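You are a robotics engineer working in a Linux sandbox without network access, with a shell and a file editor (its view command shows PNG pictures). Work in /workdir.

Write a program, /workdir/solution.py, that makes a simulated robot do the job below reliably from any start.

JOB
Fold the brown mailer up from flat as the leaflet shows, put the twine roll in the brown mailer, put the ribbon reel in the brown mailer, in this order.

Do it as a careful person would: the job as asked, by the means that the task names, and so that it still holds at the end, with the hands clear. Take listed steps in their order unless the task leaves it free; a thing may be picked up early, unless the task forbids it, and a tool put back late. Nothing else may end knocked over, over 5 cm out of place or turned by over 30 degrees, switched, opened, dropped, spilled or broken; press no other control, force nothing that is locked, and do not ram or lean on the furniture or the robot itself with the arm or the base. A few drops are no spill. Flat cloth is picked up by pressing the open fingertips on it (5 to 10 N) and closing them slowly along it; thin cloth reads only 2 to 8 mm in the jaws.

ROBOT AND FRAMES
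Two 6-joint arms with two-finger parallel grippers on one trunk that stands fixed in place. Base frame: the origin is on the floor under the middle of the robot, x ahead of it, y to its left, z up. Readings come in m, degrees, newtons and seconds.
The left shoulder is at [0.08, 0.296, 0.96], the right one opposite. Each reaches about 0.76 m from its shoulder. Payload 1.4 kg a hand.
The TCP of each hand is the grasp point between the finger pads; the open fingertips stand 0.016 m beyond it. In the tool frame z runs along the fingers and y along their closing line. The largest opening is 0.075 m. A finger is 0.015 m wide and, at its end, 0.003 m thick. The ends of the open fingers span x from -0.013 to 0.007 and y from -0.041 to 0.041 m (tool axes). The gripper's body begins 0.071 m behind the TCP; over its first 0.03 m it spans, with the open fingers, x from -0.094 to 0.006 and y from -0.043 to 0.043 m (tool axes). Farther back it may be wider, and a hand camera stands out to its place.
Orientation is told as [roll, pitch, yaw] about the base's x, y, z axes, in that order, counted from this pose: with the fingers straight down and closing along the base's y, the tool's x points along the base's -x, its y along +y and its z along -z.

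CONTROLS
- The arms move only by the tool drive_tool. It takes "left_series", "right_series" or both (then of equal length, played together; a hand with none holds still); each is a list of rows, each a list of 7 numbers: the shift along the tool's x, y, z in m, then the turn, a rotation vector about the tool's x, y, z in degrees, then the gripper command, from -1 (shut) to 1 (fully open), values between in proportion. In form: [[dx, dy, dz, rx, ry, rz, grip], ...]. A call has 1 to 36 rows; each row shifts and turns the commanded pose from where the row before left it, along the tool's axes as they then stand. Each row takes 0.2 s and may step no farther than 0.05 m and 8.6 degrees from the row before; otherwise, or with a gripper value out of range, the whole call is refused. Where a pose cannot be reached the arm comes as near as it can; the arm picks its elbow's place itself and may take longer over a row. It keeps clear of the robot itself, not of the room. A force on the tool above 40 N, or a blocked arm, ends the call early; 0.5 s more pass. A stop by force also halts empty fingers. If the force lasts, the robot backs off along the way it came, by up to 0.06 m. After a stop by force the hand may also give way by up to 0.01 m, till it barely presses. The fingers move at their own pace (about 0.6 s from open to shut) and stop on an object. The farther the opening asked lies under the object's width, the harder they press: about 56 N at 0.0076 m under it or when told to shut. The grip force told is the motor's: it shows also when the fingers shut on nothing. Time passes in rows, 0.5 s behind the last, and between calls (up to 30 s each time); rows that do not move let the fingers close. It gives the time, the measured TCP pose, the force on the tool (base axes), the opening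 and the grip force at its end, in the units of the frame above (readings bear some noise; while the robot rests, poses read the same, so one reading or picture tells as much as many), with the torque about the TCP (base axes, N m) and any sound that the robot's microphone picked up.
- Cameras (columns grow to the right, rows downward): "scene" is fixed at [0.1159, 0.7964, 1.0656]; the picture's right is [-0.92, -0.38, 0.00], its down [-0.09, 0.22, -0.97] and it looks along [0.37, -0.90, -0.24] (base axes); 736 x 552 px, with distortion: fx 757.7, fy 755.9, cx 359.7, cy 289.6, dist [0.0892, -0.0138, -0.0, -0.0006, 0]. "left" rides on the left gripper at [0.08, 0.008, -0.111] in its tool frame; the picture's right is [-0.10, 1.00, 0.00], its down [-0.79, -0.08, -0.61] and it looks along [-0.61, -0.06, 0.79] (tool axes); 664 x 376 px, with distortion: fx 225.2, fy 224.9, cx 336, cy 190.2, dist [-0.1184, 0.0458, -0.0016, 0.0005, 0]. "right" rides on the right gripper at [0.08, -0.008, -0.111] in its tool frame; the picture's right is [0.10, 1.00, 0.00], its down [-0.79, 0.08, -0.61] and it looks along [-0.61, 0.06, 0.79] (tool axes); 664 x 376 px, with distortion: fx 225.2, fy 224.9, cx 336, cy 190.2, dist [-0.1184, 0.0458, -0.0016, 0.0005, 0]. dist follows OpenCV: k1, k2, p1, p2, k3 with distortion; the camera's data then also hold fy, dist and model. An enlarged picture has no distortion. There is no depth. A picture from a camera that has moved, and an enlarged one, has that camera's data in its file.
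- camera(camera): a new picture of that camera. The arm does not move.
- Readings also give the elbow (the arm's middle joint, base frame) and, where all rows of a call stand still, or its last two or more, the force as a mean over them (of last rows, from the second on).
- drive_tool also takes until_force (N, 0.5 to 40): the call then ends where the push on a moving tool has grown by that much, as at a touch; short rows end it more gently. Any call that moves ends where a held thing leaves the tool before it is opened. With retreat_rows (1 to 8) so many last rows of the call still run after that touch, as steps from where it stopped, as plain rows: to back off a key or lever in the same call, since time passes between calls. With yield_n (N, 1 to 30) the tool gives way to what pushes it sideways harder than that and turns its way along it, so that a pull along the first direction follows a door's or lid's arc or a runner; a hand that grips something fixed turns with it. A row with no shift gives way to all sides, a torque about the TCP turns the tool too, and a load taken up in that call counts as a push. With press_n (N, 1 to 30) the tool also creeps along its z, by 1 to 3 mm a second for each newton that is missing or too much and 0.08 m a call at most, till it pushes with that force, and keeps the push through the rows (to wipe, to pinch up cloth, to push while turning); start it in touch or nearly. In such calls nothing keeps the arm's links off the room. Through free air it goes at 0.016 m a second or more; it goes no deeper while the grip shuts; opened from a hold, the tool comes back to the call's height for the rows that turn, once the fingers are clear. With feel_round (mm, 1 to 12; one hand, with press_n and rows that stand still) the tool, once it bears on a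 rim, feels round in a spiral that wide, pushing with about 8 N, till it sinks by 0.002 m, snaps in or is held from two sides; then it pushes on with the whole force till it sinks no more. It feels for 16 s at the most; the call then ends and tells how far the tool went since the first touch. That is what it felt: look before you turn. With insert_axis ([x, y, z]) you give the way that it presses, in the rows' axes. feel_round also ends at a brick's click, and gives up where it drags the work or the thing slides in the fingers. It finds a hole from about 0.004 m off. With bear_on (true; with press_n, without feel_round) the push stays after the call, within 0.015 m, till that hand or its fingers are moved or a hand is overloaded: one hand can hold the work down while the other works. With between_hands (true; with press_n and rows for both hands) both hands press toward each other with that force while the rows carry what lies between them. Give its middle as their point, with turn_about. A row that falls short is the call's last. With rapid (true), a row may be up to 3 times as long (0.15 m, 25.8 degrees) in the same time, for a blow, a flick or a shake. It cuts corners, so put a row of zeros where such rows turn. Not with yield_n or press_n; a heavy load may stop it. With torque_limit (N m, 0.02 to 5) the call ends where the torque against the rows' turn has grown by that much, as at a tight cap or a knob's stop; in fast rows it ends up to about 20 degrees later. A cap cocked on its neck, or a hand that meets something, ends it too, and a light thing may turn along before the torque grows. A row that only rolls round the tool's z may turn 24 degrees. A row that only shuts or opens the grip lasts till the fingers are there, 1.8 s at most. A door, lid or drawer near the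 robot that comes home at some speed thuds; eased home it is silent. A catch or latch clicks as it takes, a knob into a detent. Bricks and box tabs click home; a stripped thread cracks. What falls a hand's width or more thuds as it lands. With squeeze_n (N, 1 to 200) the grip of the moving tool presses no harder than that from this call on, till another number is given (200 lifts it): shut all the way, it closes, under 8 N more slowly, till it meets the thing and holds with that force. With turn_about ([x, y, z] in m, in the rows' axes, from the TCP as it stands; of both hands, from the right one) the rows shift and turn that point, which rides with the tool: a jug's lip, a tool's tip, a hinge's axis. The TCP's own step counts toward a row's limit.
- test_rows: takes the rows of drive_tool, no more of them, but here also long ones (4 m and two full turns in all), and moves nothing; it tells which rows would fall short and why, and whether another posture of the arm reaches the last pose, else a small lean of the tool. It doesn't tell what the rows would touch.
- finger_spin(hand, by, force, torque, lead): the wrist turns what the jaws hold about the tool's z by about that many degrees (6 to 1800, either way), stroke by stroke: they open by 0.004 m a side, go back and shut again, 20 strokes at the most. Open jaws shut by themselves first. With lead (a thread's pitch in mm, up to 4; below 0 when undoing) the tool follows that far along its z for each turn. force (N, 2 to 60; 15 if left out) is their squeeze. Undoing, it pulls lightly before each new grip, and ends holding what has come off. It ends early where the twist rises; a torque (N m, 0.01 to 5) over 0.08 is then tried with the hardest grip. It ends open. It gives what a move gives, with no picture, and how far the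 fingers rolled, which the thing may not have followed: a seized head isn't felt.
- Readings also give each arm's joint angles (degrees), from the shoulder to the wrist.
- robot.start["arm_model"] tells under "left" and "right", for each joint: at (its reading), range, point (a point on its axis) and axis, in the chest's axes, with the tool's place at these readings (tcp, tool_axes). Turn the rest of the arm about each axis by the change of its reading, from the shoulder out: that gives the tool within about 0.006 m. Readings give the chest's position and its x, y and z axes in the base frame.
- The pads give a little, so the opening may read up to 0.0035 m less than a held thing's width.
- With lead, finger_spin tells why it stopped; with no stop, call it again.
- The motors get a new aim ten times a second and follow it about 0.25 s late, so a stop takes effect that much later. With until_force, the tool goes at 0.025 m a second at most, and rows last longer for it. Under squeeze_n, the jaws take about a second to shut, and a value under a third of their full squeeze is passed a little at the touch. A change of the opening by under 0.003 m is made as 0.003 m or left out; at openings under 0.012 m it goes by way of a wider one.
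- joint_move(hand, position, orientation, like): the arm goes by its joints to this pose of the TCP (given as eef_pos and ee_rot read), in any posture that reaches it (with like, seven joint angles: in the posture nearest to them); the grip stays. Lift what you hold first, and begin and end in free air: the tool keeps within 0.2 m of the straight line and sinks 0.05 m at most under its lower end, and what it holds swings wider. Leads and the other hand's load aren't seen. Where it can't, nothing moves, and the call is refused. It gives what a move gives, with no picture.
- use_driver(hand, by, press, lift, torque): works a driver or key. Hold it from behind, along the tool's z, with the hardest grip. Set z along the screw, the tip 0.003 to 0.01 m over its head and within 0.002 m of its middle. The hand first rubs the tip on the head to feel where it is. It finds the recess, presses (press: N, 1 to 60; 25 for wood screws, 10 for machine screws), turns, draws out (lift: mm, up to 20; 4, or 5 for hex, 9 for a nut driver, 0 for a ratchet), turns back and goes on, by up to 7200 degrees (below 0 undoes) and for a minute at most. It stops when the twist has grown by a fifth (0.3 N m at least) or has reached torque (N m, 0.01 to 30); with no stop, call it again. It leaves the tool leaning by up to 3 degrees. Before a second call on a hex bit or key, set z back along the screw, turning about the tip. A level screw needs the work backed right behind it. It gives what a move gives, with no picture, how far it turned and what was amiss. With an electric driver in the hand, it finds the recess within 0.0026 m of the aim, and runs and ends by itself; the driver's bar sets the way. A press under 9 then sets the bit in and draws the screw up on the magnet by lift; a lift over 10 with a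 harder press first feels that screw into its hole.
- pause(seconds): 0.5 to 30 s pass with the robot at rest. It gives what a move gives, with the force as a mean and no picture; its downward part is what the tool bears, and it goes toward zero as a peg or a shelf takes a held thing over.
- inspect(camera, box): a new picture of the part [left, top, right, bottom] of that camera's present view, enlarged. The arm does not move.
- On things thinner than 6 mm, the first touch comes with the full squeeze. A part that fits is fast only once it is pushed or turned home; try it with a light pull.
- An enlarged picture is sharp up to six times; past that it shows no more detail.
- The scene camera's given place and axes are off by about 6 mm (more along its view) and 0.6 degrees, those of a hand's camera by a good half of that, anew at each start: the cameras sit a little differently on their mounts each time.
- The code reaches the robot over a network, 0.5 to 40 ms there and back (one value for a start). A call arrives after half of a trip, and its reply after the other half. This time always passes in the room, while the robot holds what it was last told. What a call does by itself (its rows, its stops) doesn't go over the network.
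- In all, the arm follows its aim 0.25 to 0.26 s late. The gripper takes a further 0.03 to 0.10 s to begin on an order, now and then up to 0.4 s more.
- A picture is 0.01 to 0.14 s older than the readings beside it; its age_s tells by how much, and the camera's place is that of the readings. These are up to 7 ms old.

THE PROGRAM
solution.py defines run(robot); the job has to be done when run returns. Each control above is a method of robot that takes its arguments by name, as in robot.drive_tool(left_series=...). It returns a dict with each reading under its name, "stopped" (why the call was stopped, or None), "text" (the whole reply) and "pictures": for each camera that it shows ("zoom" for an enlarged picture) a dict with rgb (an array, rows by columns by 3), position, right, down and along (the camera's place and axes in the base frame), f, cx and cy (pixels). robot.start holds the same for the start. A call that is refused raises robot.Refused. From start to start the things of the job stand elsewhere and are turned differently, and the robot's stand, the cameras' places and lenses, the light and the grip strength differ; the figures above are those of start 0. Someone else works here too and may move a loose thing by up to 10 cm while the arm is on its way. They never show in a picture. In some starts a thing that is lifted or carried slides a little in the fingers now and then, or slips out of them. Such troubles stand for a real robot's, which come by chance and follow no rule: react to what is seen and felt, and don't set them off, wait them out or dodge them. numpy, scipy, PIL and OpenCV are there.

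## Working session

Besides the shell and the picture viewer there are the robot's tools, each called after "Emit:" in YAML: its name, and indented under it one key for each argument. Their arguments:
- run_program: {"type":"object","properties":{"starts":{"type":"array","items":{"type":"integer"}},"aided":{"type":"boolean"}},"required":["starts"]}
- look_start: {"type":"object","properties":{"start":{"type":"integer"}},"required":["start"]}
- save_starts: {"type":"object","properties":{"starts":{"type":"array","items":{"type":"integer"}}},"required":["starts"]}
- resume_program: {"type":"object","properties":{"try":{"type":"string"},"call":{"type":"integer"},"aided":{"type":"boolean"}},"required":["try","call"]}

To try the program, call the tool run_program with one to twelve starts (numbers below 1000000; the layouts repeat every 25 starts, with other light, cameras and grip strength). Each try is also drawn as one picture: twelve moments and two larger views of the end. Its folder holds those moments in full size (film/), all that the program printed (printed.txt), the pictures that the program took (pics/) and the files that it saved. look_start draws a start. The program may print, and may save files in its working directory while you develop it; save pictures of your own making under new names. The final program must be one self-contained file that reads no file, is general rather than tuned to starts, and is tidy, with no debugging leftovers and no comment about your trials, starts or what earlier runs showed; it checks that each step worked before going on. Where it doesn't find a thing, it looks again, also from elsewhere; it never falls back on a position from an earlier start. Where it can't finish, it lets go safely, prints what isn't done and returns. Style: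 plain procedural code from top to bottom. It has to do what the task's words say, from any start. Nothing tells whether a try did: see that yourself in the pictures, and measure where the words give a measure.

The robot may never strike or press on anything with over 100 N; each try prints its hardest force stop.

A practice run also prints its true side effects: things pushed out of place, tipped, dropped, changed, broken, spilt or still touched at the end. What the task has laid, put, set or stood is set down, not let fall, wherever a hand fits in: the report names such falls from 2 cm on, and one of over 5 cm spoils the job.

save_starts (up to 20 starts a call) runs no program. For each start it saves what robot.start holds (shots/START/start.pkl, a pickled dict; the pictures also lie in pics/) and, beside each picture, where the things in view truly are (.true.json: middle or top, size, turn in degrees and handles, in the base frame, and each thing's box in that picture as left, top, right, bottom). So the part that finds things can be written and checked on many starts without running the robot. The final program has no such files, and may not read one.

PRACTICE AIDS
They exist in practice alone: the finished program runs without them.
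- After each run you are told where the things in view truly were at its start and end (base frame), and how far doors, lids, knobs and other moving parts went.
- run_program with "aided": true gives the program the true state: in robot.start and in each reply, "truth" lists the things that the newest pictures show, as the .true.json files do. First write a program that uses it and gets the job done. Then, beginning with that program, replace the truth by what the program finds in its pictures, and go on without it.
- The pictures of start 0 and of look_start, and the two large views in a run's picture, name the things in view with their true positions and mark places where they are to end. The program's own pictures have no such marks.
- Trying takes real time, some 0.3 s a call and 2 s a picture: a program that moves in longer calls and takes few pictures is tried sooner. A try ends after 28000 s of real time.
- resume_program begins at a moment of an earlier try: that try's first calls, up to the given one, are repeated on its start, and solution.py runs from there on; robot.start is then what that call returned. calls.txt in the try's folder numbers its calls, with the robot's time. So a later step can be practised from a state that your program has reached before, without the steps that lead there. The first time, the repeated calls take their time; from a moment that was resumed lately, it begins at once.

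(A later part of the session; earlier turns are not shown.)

```bash
cd /workdir && sed -n 1,620p solution.py
```

```text
"""Fold a mailer up from flat with two arms, then set a twine roll and a ribbon reel down in it.

The arms and cameras are first calibrated on the flat blank, whose outline is fitted to the pictures all through the
job. The things are moved out of the way, and the blank is slid to where both hands reach it. While one hand holds
it, the other raises the front and back walls, folds the ears in and rolls each side wall over until its tab clicks.
The joints are soft, so a push is ordered as the offset that their stiffness asks for.

Places in the base frame are in metres, places on the mailer or the hand in millimetres, angles in degrees.
S holds what is known so far: the commanded poses, the calibration, the mailer's pose X and its folds.
"""
import cv2
import numpy as np
from scipy.optimize import least_squares
from scipy.spatial.transform import Rotation

TABLE = 0.74
HANDS = ('left', 'right')
SIDE = {'left': -1, 'right': 1}
OTHER = {'left': 'right', 'right': 'left'}
DOWN = np.diag([-1., 1., -1.])
JOINTS = [0, 1, 3, 4, 5, 6]
STIFFNESS = np.array([80., 80., 80., 10., 10., 10.])
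S = {}


class Stuck(Exception):
    """A step did not work, however often it was tried."""


# ---------------------------------------------------------------- geometry

def A(*v):
    return np.array(v, float)


def rot(x=0., y=0., z=0.):
    return cv2.Rodrigues(np.radians(A(x, y, z)))[0]


def rotvec(R):
    return np.degrees(Rotation.from_matrix(R).as_rotvec())


def wrap(a):
    return (a + 180) % 360 - 180


def sin(a):
    return np.sin(np.radians(a))


def cos(a):
    return np.cos(np.radians(a))


def unit(v):
    return v / (np.linalg.norm(v, axis=-1, keepdims=True) + 1e-12)


def flat_pose(x, y, yaw):
    return rot(z=yaw), A(x, y, TABLE)


def yaw_of(X):
    return np.degrees(np.arctan2(X[0][1, 0], X[0][0, 0]))


def stance(az=0., tilt=0., lean=0., flip=False):
    """Tool axes: closing along the y of a frame turned by az, fingers tilted toward that y,
    wrist leaning to the camera's side, which is that frame's -x (+x if flipped)."""
    return rot(z=az) @ rot(x=tilt) @ rot(z=180 * flip) @ rot(y=-lean) @ DOWN


# ---------------------------------------------------------------- arms

def setup(robot):
    start = robot.start
    S.clear()
    S.update(robot=robot, last=start, arm={}, cmd={}, grip={}, offset={}, mount={}, cast={}, unsure=set(HANDS),
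             folds={}, at={}, pins={}, clicks=0)
    C, c = np.array(start['chest axes']).T, np.array(start['chest position'])
    for h in HANDS:
        m = start['arm_model'][h]
        S['arm'][h] = dict(at=np.array(m['at'])[JOINTS], range=np.array(m['range'])[JOINTS],
                           point=np.array(m['point'])[JOINTS] @ C.T + c,
                           axis=unit(np.array(m['axis'])[JOINTS] @ C.T), p=C @ m['tcp'] + c,
                           R=Rotation.from_matrix(C @ np.array(m['tool_axes']).T).as_matrix())
        S['cmd'][h] = reading(h)
        S['grip'][h] = min(width(h), 75.)
        S['offset'][h], S['mount'][h] = np.zeros(6), np.zeros(6)
    S['mount']['scene'] = np.zeros(6)


def listen(reply):
    """Count the clicks of the tabs."""
    S['clicks'] += any('heard' in line and 'click' in line for line in reply['text'].split('\n'))
    return reply


def reading(h):
    turn = Rotation.from_euler('xyz', S['last'][h + '_ee_rot'], degrees=True).as_matrix()
    return np.array(S['last'][h + '_eef_pos']), turn @ DOWN


def joints(h):
    return np.array(S['last'][h + '_joint angles'])[JOINTS]


def width(h):
    return S['last'][h + '_width'] * 1000


def forward(h, q):
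    """TCP place and axes, and each joint's point and axis."""
    m = S['arm'][h]
    R, t, points, axes = np.eye(3), np.zeros(3), [], []
    for a, p, d in zip(m['axis'], m['point'], np.radians(q - m['at'])):
        points.append(R @ p + t)
        axes.append(R @ a)
        Q = cv2.Rodrigues(a * d)[0]
        t, R = t + R @ (p - Q @ p), R @ Q
    return R @ m['p'] + t, R @ m['R'], np.array(points), np.array(axes)


def inverse(h, p, R):
    """Joint angles for a pose, and the degrees left to the nearest limit."""
    m, s = S['arm'][h], SIDE[h]
    d = p - m['point'][0]
    q = A(s * np.degrees(np.arctan2(d[1], d[0])), 40, 90, 50, 90, 0)
    D = forward(h, q)[1].T @ R
    q[5] = s * np.degrees(np.arctan2(D[1, 0] - D[0, 1], D[0, 0] + D[1, 1]))
    for _ in range(40):
        P, Q, points, axes = forward(h, q)
        e = np.r_[p - P, 0.2 * cv2.Rodrigues(R @ Q.T)[0].ravel()]
        if np.linalg.norm(e) < 1e-4:
            break
        J = np.vstack([np.cross(axes, P - points).T, 0.2 * axes.T])
        step = np.degrees(J.T @ np.linalg.solve(J @ J.T + 1e-4 * np.eye(6), e))
        q += step * min(1, 25 / np.abs(step).max())
    q = wrap(q)
    off_trunk = min((p + R @ A(0.1, 0, -0.12))[0] - 0.14, points[4, 0] - 0.16)
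    spare = min(np.minimum(q - m['range'][:, 0], m['range'][:, 1] - q).min(), q[2] - 30, 500 * off_trunk)
    return q, spare if np.linalg.norm(e) < 1e-3 else -99


def shifted(h, q, pose, dq):
    """The pose, reached at joint angles q, after they have changed by dq."""
    (p0, R0), (p1, R1) = forward(h, q)[:2], forward(h, q + dq)[:2]
    return pose[0] + p1 - p0, R1 @ R0.T @ pose[1]


def true_pose(h):
    return shifted(h, joints(h), reading(h), S['offset'][h])


def command(h, p, R, push=None, at=None):
    """What to order so that the TCP truly stands at (p, R) while pushing with a force at a point."""
    q = inverse(h, p, R)[0]
    dq = -S['offset'][h]
    if push is not None:
        points, axes = forward(h, q)[2:]
        dq = dq + np.degrees(np.cross(axes, at - points) @ push / STIFFNESS)
    return shifted(h, q, (p, R), dq)


def rows_for(h, way, step, turn):
    (p, R), rows = S['cmd'][h], []
    for q, Q, opening in way:
        spin = rotvec(R.T @ Q)
        n = int(max(1, np.ceil(np.linalg.norm(q - p) / step - 1e-6), np.ceil(np.linalg.norm(spin) / turn)))
        for grip in np.linspace(S['grip'][h], S['grip'][h] if opening is None else opening, n + 1)[1:]:
            rows.append([float(x) for x in (*(R.T @ (q - p) / n), *(spin / n), grip / 37.5 - 1)])
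            R = R @ rot(*(spin / n))
        p, R, S['grip'][h] = q, Q, grip
    S['cmd'][h] = p, R
    return rows


def drive(ways, step=0.03, turn=8, still=0, **options):
    """Run the hands through their waypoints (place, axes, opening in mm). False if cut short."""
    series = {h: rows_for(h, way, step, turn) for h, way in ways.items()}
    n = max(len(rows) for rows in series.values()) + still
    for h, rows in series.items():
        rows += [[0, 0, 0, 0, 0, 0, float(S['grip'][h] / 37.5 - 1)]] * (n - len(rows))
    for i in range(0, n, 36):
        reply = S['robot'].drive_tool(**{h + '_series': rows[i:i + 36] for h, rows in series.items()}, **options)
        S['last'] = listen(reply)
        if reply['stopped'] or 'short by' in reply['text']:
            for h in HANDS if reply['stopped'] else series:
                S['cmd'][h] = reading(h)
                S['unsure'].add(h)
            for h in [h for h in S['pins'] if reply['stopped'] and h not in series]:
                pin(h, *S['pins'].pop(h))
            return False
    return True


def partway(start, end, share):
    (p0, R0), (p1, R1, opening) = start[:2], end
    return p0 + share * (p1 - p0), R0 @ rot(*share * rotvec(R0.T @ R1)), opening


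def bear_down(h, goal):
    """Go to a waypoint far beyond what the hand touches. In one call the robot would take itself for blocked."""
    return (all(go(h, partway(S['cmd'][h], goal, share), step=0.015) for share in (1 / 3, 1 / 2))
            and go(h, goal, step=0.015, still=1))


def pin(h, pressed, touching, *way_off):
    """Bear down on the mailer until unpin. A stop lets go of it; then the hand bears down anew."""
    for share in (1, 0.8, 0.6):
        if bear_down(h, partway(touching, pressed, share)):
            break
        go(h, touching, step=0.012)
    S['pins'][h] = pressed, touching, *way_off


def unpin(h):
    way = S['pins'].pop(h)
    go(h, *way[1:-1], step=0.012, still=1)
    go(h, way[-1], step=0.02)
    retire(h)


def go(h, *way, **options):
    return drive({h: way}, **options)


def set_grip(h, opening, **options):
    return go(h, (*S['cmd'][h], opening), **options)


def jump(h, p, R):
    """A move by the joints, which also makes the commanded pose known again."""
    angles = Rotation.from_matrix(R @ DOWN).as_euler('xyz', degrees=True)
    try:
        S['last'] = listen(S['robot'].joint_move(hand=h, position=[float(x) for x in p],
                                                 orientation=[float(x) for x in angles]))
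    except S['robot'].Refused:
        return False
    S['cmd'][h] = np.array(p), R
    S['unsure'].discard(h)
    return True


def swing(h, p, R, opening=None):
    """Waypoints through free air on which the joints turn evenly."""
    p0, R0 = S['cmd'][h]
    q0, q1 = inverse(h, p0, R0)[0], inverse(h, p, R)[0]
    n = int(max(np.abs(q1 - q0).max() / 6, np.linalg.norm(p - p0) / 0.035)) + 1
    way = [(p0 + (p - p0) * k / n, forward(h, q0 + (q1 - q0) * k / n)[1], opening) for k in range(1, n)]
    return way + [(p, R, opening)]


def home(h):
    return A(0.33, -0.33 * SIDE[h], 0.97), DOWN


def approach(h, waypoint, height=0.88):
    """Through free air to a waypoint, keeping the TCP above a height until right over it."""
    p, R, opening = waypoint
    p0, R0 = S['cmd'][h]
    over = A(*p[:2], max(height, p[2]))
    if np.linalg.norm((p - p0)[:2]) > 0.03 or np.linalg.norm(rotvec(R0.T @ R)) > 20 or h in S['unsure']:
        if p0[2] < height - 0.002:
            go(h, (A(*p0[:2], height), R0, None), step=0.045)
        go(h, *swing(h, over, R, opening), step=0.04)
        if h in S['unsure']:
            jump(h, over, R)
    return go(h, waypoint, step=0.04)


def let_go():
    for h in HANDS:
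        if h not in S['pins']:
            retire(h)
    for h in list(S['pins']):
        unpin(h)


def retire(h):
    p, R = S['cmd'][h]
    if np.linalg.norm(p - home(h)[0]) < 0.001 and h not in S['unsure']:
        return
    if p[2] < 0.85:
        go(h, (A(p[0], p[1], 0.86), R, None), step=0.045)
    go(h, *swing(h, *home(h), 0), step=0.045)
    if h in S['unsure']:
        jump(h, *home(h))


# ---------------------------------------------------------------- the blank

THICK = 0.003


def make_blank():
    """Panels in mm: u along the box, v toward the lid. Each has its parent, hinge and outline."""
    ear = [(85, 54.4), (127.6, 54.6), (131.3, 58.5), (131.3, 86.5), (106.6, 100.5), (85, 102.2)]
    wing = [(77, 107), (83.9, 108.2), (91.4, 111.7), (99.5, 118.5), (107.6, 128.1), (120.1, 148.7),
            (120, 180.8), (77, 196.6)]
    outer = [(88.2, -51.5), (94, -52.7), (141.3, -52.7), (141.3, 52.7), (94, 52.7), (88.2, 51.5)]
    top = [(141.3, -48.8), (148.2, -48.4), (148.2, 48.4), (141.3, 48.8)]
    inner = [(148.2, -48.4), (197.8, -45.6), (197.8, -10), (200.6, -8), (200.6, 8), (197.8, 10),
             (197.8, 45.6), (148.2, 48.4)]

    def both(half):
        return half + [(-u, v) for u, v in half[::-1] if u]

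    parts = {
        'base': (None, (0, 0), (1, 0), both([(88.2, -51.5), (88.2, 51.5)])),
        'front': ('base', (0, -51.5), (-1, 0),
                  both([(0, -93.2), (5.5, -94.6), (9.6, -98.6), (10.9, -104), (85, -104), (85, -51.5)])),
        'back': ('base', (0, 51.5), (1, 0), both([(84.8, 51.5), (84.8, 104.5)])),
        'lid': ('back', (0, 104.5), (1, 0), both([(77, 104.5), (77, 204.5)])),
        'tuck': ('lid', (0, 204.5), (1, 0),
                 both([(72, 204.5), (72, 228), (70.6, 236.1), (65.8, 243.4), (58.6, 248), (50.6, 249.7)]))}
    for h, s in SIDE.items():
        for name, parent, hinge, shape in (
                ('front ear', 'front', 85, [(u, -v) for u, v in ear]), ('back ear', 'back', 85, ear),
                ('wing', 'lid', 77, wing), ('outer', 'base', 88.2, outer),
                ('top', h + ' outer', 141.3, top), ('inner', h + ' top', 148.2, inner)):
            parts[h + ' ' + name] = parent, (s * hinge, 0), (0, -s), [(s * u, v) for u, v in shape]
    blank = {}
    for name, (parent, point, axis, shape) in parts.items():
        shape = np.array(shape, float)
        if cv2.contourArea(shape.astype(np.float32), True) < 0:
            shape = shape[::-1]
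        loops = [shape]
        if name == 'base':
            loops += [A([-1, 1], [1, 1], [1, -1], [-1, -1]) * [2.35, 10.85] + [u, 0] for u in (-81.2, 81.2)]
        loops = [np.c_[loop / 1000, np.full(len(loop), THICK / 2)] for loop in loops]
        points, tangents = [], []
        for loop in loops:
            for a, b in zip(loop, np.roll(loop, -1, 0)):
                n = max(1, round(np.linalg.norm(b - a) / 0.004))
                points += [a + (b - a) * (i + 0.5) / n for i in range(n)]
                tangents += [unit(b - a)] * n
        blank[name] = dict(parent=parent, point=A(*point, THICK * 500) / 1000, axis=A(*axis, 0), loops=loops,
                           points=np.array(points), tangents=np.array(tangents),
                           chain=blank[parent]['chain'] + [name] if parent else [])
    return blank


BLANK = make_blank()


def panels(X, folds):
    """The pose of every panel, from the base's pose and the folds in degrees."""
    T = {'base': X}
    for name, p in BLANK.items():
        if p['parent']:
            R, t = T[p['parent']]
            Q = rot(*(p['axis'] * folds.get(name, 0.)))
            T[name] = R @ Q, t + R @ (p['point'] - Q @ p['point'])
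    return T


# ---------------------------------------------------------------- pictures

def camera_pose(pic):
    return np.stack([pic['right'], pic['down'], pic['along']], 1), np.array(pic['position'])


def corrected(pic, offset, mount):
    """Where the camera of a picture stood, given the arm's joint offsets and the mount's error."""
    R, t = pic['told']
    if pic['camera'] in HANDS:
        q, (p, Q), _ = pic['arms'][pic['camera']]
        p1, Q1 = shifted(pic['camera'], q, (p, Q), offset)
        R, t = Q1 @ Q.T @ R, p1 + Q1 @ Q.T @ (t - p)
    return R @ rot(*mount[3:]), t + R @ mount[:3] / 1000


def place_camera(pic):
    R, pic['position'] = corrected(pic, S['offset'].get(pic['camera']), S['mount'][pic['camera']])
    pic['right'], pic['down'], pic['along'] = R.T
    return pic


def project(pic, P):
    P = np.atleast_2d(P) - pic['position']
    z = P @ pic['along']
    x, y = P @ pic['right'] / z, P @ pic['down'] / z
    k1, k2, p1, p2 = pic.get('dist', np.zeros(5))[:4]
    r2 = x * x + y * y
    g = 1 + k1 * r2 + k2 * r2 * r2
    x, y = x * g + 2 * p1 * x * y + p2 * (r2 + 2 * x * x), y * g + p1 * (r2 + 2 * y * y) + 2 * p2 * x * y
    return np.stack([pic['f'] * x + pic['cx'], pic.get('fy', pic['f']) * y + pic['cy']], 1)


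def in_view(pic, P, margin=0):
    d = np.atleast_2d(P) - pic['position']
    z, q, size = d @ pic['along'], project(pic, P), A(*pic['rgb'].shape[1::-1])
    return ((z > 0.02) & (np.linalg.norm(d, axis=1) < 2.4 * z)
            & np.all((q > margin) & (q < size - 1 - margin), 1))


def sample(image, q):
    q = np.clip(q, -1e4, 1e4).astype(np.float32)
    grid = q.reshape(q.shape[0], -1, 2)
    return cv2.remap(image, grid[..., 0], grid[..., 1], cv2.INTER_LINEAR,
                     borderMode=cv2.BORDER_REPLICATE).reshape(q.shape[:-1])


def pixels(pic, P):
    """Fixed-point pixels for drawing; what lies beside or behind the camera goes far out of the picture."""
    d = P - pic['position']
    z = d @ pic['along']
    ahead = np.linalg.norm(d - z[:, None] * pic['along'], axis=1) / 2.3 + 1e-3
    return np.round(project(pic, P + np.maximum(ahead - z, 0)[:, None] * pic['along']) * 8).astype(np.int32)


def hand_parts(opening):
    """The hand as convex lumps, in the tool's axes."""
    def block(xs, ys, zs):
        return [(x, y, z) for x in xs for y in ys for z in zs]

    parts = [block((-96, 8), (-48, 48), (-60, -84)), block((-78, -10), (-34, 34), (-84, -200)),
             block((-20, 90), (-6, 6), (-112, -128))]
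    for s in (-1, 1):
        levels = [block(xs, (s * opening / 2, s * (opening / 2 + thick)), (z,)) for xs, thick, z in (
            ((-10, 1), 3, 16), ((-33, 4), 14, -15), ((-50, 5), 20, -26), ((-92, 7), 30, -41), ((-92, 7), 30, -60))]
        parts += [a + b for a, b in zip(levels, levels[1:])]
    return [np.array(part, float) / 1000 for part in parts]


def robot_mask(pic):
    """Where the robot may hide the table."""
    mask = np.zeros(pic['rgb'].shape[:2], np.uint8)
    cube = A(*[(x, y, z) for x in (-1, 1) for y in (-1, 1) for z in (-1, 1)])
    for h, (q, pose, opening) in pic['arms'].items():
        p, R = shifted(h, q, pose, S['offset'][h])
        parts = [part @ R.T + p for part in hand_parts(opening)]
        if h == pic['camera']:
            parts = parts[:2] + parts[3:]
        else:
            points = forward(h, q + S['offset'][h])[2]
            parts += [np.r_[a + 0.032 * cube, b + 0.032 * cube] for a, b in zip(points[1:], points[2:])]
            parts.append((A(0.09, 0, -0.12) + 0.018 * cube) @ R.T + p)
        for part in parts:
            if ((part - pic['position']) @ pic['along']).max() > 0.01:
                cv2.fillConvexPoly(mask, cv2.convexHull(pixels(pic, part)), 1, shift=3)
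    spare = int(min(pic['f'] * (0.03 if pic['camera'] in HANDS else 0.006), 30))
    return cv2.dilate(mask, np.ones((2 * spare + 1,) * 2)).astype(np.float32)


def read_colours(pic):
    image = cv2.GaussianBlur(pic['rgb'].astype(np.float32), (0, 0), 0.8)
    L, cast = np.log(image + 3), np.float32(S['cast'].get(pic['camera'], (0, 0)))
    pic['red'], pic['yellow'] = L[..., 0] - L[..., 1] - cast[0], L[..., 1] - L[..., 2] - cast[1]
    pic['light'] = image.mean(2)
    pic['warm'] = pic['red'] + pic['yellow']
    pic['card'] = np.clip((pic['warm'] + 0.02) / 0.38, 0, 1) * np.clip((0.45 - pic['red']) / 0.18, 0, 1)


def develop(pic, camera):
    pic = {k: np.array(v) if isinstance(v, list) else v for k, v in pic.items()}
    pic.update(camera=camera, told=camera_pose(pic), arms={h: (joints(h), reading(h), width(h)) for h in HANDS})
    place_camera(pic)
    read_colours(pic)
    pic['robot'] = robot_mask(pic)
    return pic


def wait(seconds):
    S['last'] = listen(S['robot'].pause(seconds=seconds))


def look(camera):
    """A picture, taken once the camera's arm has come to rest."""
    for _ in range(4 if camera in HANDS else 0):
        before = reading(camera)[0]
        wait(0.5)
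        if np.linalg.norm(reading(camera)[0] - before) < 0.0005:
            break
    reply = listen(S['robot'].camera(camera=camera))
    return develop(reply['pictures'][camera], camera)


# ---------------------------------------------------------------- fitting the mailer to pictures

def silhouette(pic, T):
    mask = np.zeros(pic['rgb'].shape[:2], np.uint8)
    for name, (R, t) in T.items():
        loops = [(a[:, None] + (np.roll(a, -1, 0) - a)[:, None] * np.arange(4)[:, None] / 4).reshape(-1, 3)
                 for a in BLANK[name]['loops']]
        for face in (-THICK / 2, THICK / 2):
            cv2.fillPoly(mask, [pixels(pic, (a + A(0, 0, face)) @ R.T + t) for a in loops], 1, shift=3)
    return mask.astype(np.float32)


def find_edges(pic, T, reach):
    """Points of the model's outline, with the card's edge found near each, its normal and its panel;
    and how many points should have been seen."""
    P = np.vstack([BLANK[n]['points'] @ R.T + t for n, (R, t) in T.items()])
    along = np.vstack([BLANK[n]['tangents'] @ R.T for n, (R, t) in T.items()])
    face = np.vstack([np.tile(R[:, 2], (len(BLANK[n]['points']), 1)) for n, (R, t) in T.items()])
    names = np.concatenate([[n] * len(BLANK[n]['points']) for n in T])
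    outward = unit(np.cross(along, P - pic['position']))
    outward *= np.sign(np.sum(outward * np.cross(along, face), 1))[:, None]
    P = P + face * np.sign(np.sum(outward * face, 1))[:, None] * THICK / 2
    ok = in_view(pic, P, 4)
    q = np.where(ok[:, None], project(pic, P), 0)
    t = unit(project(pic, P + 1e-4 * along) - q)
    n = project(pic, P + 1e-4 * outward) - q
    n = unit(n - t * np.sum(n * t, 1)[:, None])
    mask = silhouette(pic, T)
    ok &= (sample(mask, q + 2.5 * n) < 0.3) & (sample(mask, q + 4 * n) < 0.3) & (sample(mask, q - 2 * n) > 0.5)
    P, q, n, t, names = P[ok], q[ok], n[ok], t[ok], names[ok]
    if not len(P):
        return P, q, n, names, 0
    due = np.sum(sample(pic['robot'], q) < 0.5)
    k = 8
    s = np.arange(-reach - k / 2, reach + k / 2 + 0.1, 0.5)
    line = q[:, None] + s[:, None] * n[:, None]
    profile = sum(sample(pic['card'], line + j * t[:, None]) for j in (-1.5, 0, 1.5)) / 3
    total, i = np.cumsum(np.c_[np.zeros(len(P)), profile], 1), np.arange(k, len(s) - k)
    drop = ((total[:, i] - total[:, i - k]) - (total[:, i + k + 1] - total[:, i + 1])) / k
    drop *= sample(pic['robot'], line[:, i]) < 0.5
    best = i[np.argmax(drop * (1 - 0.3 * (s[i] / reach) ** 2), 1)]
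    window = profile[np.arange(len(P))[:, None], best[:, None] + np.arange(-k, k + 1)]
    high, low = window[:, :3].mean(1), window[:, -3:].mean(1)
    part = np.clip((window - low[:, None]) / np.maximum(high - low, 0.05)[:, None], 0, 1)
    edge = q + (s[best] + 0.5 * (part.sum(1) - k - 0.5))[:, None] * n
    ok = (drop[np.arange(len(P)), best - k] > 0.35) & (high > 0.55)
    ok &= np.all((edge > 4) & (edge < A(*mask.shape[::-1]) - 5), 1)
    return P[ok], edge[ok], n[ok], names[ok], due


def fit(pics, X, folds, loose, spread, reaches=(24, 24, 16, 10, 6, 4, 3, 3)):
    """Fit the pose and the loose folds ({name: degrees of doubt}) to the card's outline.
    spread is the doubt about the pose: three shifts in mm and three turns in degrees."""
    folds, names = dict(folds), list(loose)
    prior = np.r_[A(*spread[:3]) / 1000, np.radians([*spread[3:], *loose.values()])] ** -2.
    moved = np.zeros(len(prior))
    for reach in reaches:
        T, rows, gaps, due = panels(X, folds), [], [], 0
        for pic in pics:
            scale = max(1, pic['f'] / 400)
            P, edge, n, panel, wanted = find_edges(pic, T, int(np.ceil(reach * scale ** (1 if reach > 4 else 0.5))))
            q = project(pic, P)
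            G = np.stack([np.sum((project(pic, P + 1e-5 * d) - q) * n, 1) / 1e-5 for d in np.eye(3)], 1)
            J = np.c_[G, np.cross(P - X[1], G), np.zeros((len(P), len(names)))]
            for j, name in enumerate(names):
                R, t = T[name]
                arm = np.cross(R @ BLANK[name]['axis'], P - R @ BLANK[name]['point'] - t)
                J[:, 6 + j] = np.sum(arm * G, 1) * np.isin(panel, [c for c in BLANK if name in BLANK[c]['chain']])
            rows.append(J / scale)
            gaps.append(np.sum((edge - q) * n, 1) / scale)
            due += wanted
        J, gap, noise, d = np.vstack(rows), np.concatenate(gaps), max(0.6, reach / 6), np.zeros(len(prior))
        for k in range(8):
            w = (1 + ((gap - J @ d) / (noise * (3 if k < 2 else 1))) ** 2) ** (-1. if k < 5 else -2.) / (3 * noise) ** 2
            H = J.T @ (J * w[:, None]) + np.diag(prior)
            d = np.linalg.solve(H, J.T @ (w * gap) - moved * prior)
        moved += d
        X = rot(*np.degrees(d[3:6])) @ X[0], X[1] + d[:3]
        for j, name in enumerate(names):
            folds[name] = folds.get(name, 0.) + np.degrees(d[6 + j])
    hits = np.sum(np.abs(gap - J @ d) < 1.5)
    return dict(X=X, folds=folds, cov=np.linalg.inv(H), hits=hits, share=hits / max(due, 1))


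CELL = 0.004
GRID = np.stack(np.meshgrid(np.arange(0.1, 0.9, CELL), np.arange(-0.6, 0.7, CELL), indexing='ij'), 2)


def from_above(pic, layer, height):
    """A layer of the picture as it lies on a level plane, and which cells are in plain view."""
    P = np.c_[GRID.reshape(-1, 2), np.full(GRID[..., 0].size, TABLE + height)]
    q = project(pic, P).reshape(GRID.shape)
    return sample(layer, q), in_view(pic, P, 2).reshape(GRID.shape[:2]) & (sample(pic['robot'], q) < 0.5)


def search_flat(pic, yaws):
    """Likely poses of the flat blank anywhere on the table, the best first."""
    card, seen = from_above(pic, 2 * pic['card'] - 1, THICK)
    card, found = np.pad(np.where(seen, card, 0).astype(np.float32), 70), []
    for yaw in yaws:
        shape = np.zeros((141, 141), np.uint8)
        for p in BLANK.values():
            corners = (p['loops'][0] @ rot(z=yaw).T)[:, 1::-1] / CELL + 70
            cv2.fillPoly(shape, [np.round(corners * 8).astype(np.int32)], 1, shift=3)
        pattern = 2 * shape.astype(np.float32) - cv2.dilate(shape, np.ones((11, 11)))
        score = cv2.matchTemplate(card, pattern, cv2.TM_CCORR)
        peak = np.unravel_index(np.argmax(score), score.shape)
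        found.append((score[peak], yaw, peak))
    found.sort(reverse=True)
    return [flat_pose(*GRID[peak], yaw) for i, (_, yaw, peak) in enumerate(found)
            if all(abs(wrap(yaw - better[1])) > 6 for better in found[:i])][:4]


def learn_cast(pic, T):
    """The camera's colour cast, from the known colour of the card."""
    card = (cv2.erode(silhouette(pic, T), np.ones((9, 9))) > 0) & (pic['robot'] < 0.5)
    if pic['camera'] not in S['cast'] and card.sum() > 2000:
        S['cast'][pic['camera']] = np.median(pic['red'][card]) - 0.16, np.median(pic['yellow'][card]) - 0.27


# ---------------------------------------------------------------- calibration on the flat blank

VIEWS = ((0, 0, 0), (0, -22, 12), (0, 20, 25), (0, 48, 0), (30, 40, 10), (50, 15, 0), (90, -10, 0), (90, -25, 20),
         (80, 0, 25), (45, -10, 20), (0, -5, 28), (-35, 15, 10))
FREE = (20, 20, 20, 5, 5, 5)


def view_pose(target, R, distance=0.26):
    """A pose with these axes from which a hand's camera sees the target, fingers well above the table."""
    sight = R @ A(-0.35, 0, 0.94)
    p = target - distance * sight - R @ A(0.08, 0, -0.111)
    lowest = min((part @ R.T + p)[:, 2].min() for part in hand_parts(0))
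    return p + sight / sight[2] * max(0, TABLE + 0.085 - lowest), R


def sight_flat(pic, near=None):
    """The flat blank's pose as this picture alone tells it."""
    yaws = range(0, 360, 4) if near is None else yaw_of(near) + np.arange(-12, 13, 4)
    for X in search_flat(pic, yaws) + ([] if near is None else [near]):
        F = fit([pic], X, {}, {}, FREE)
```

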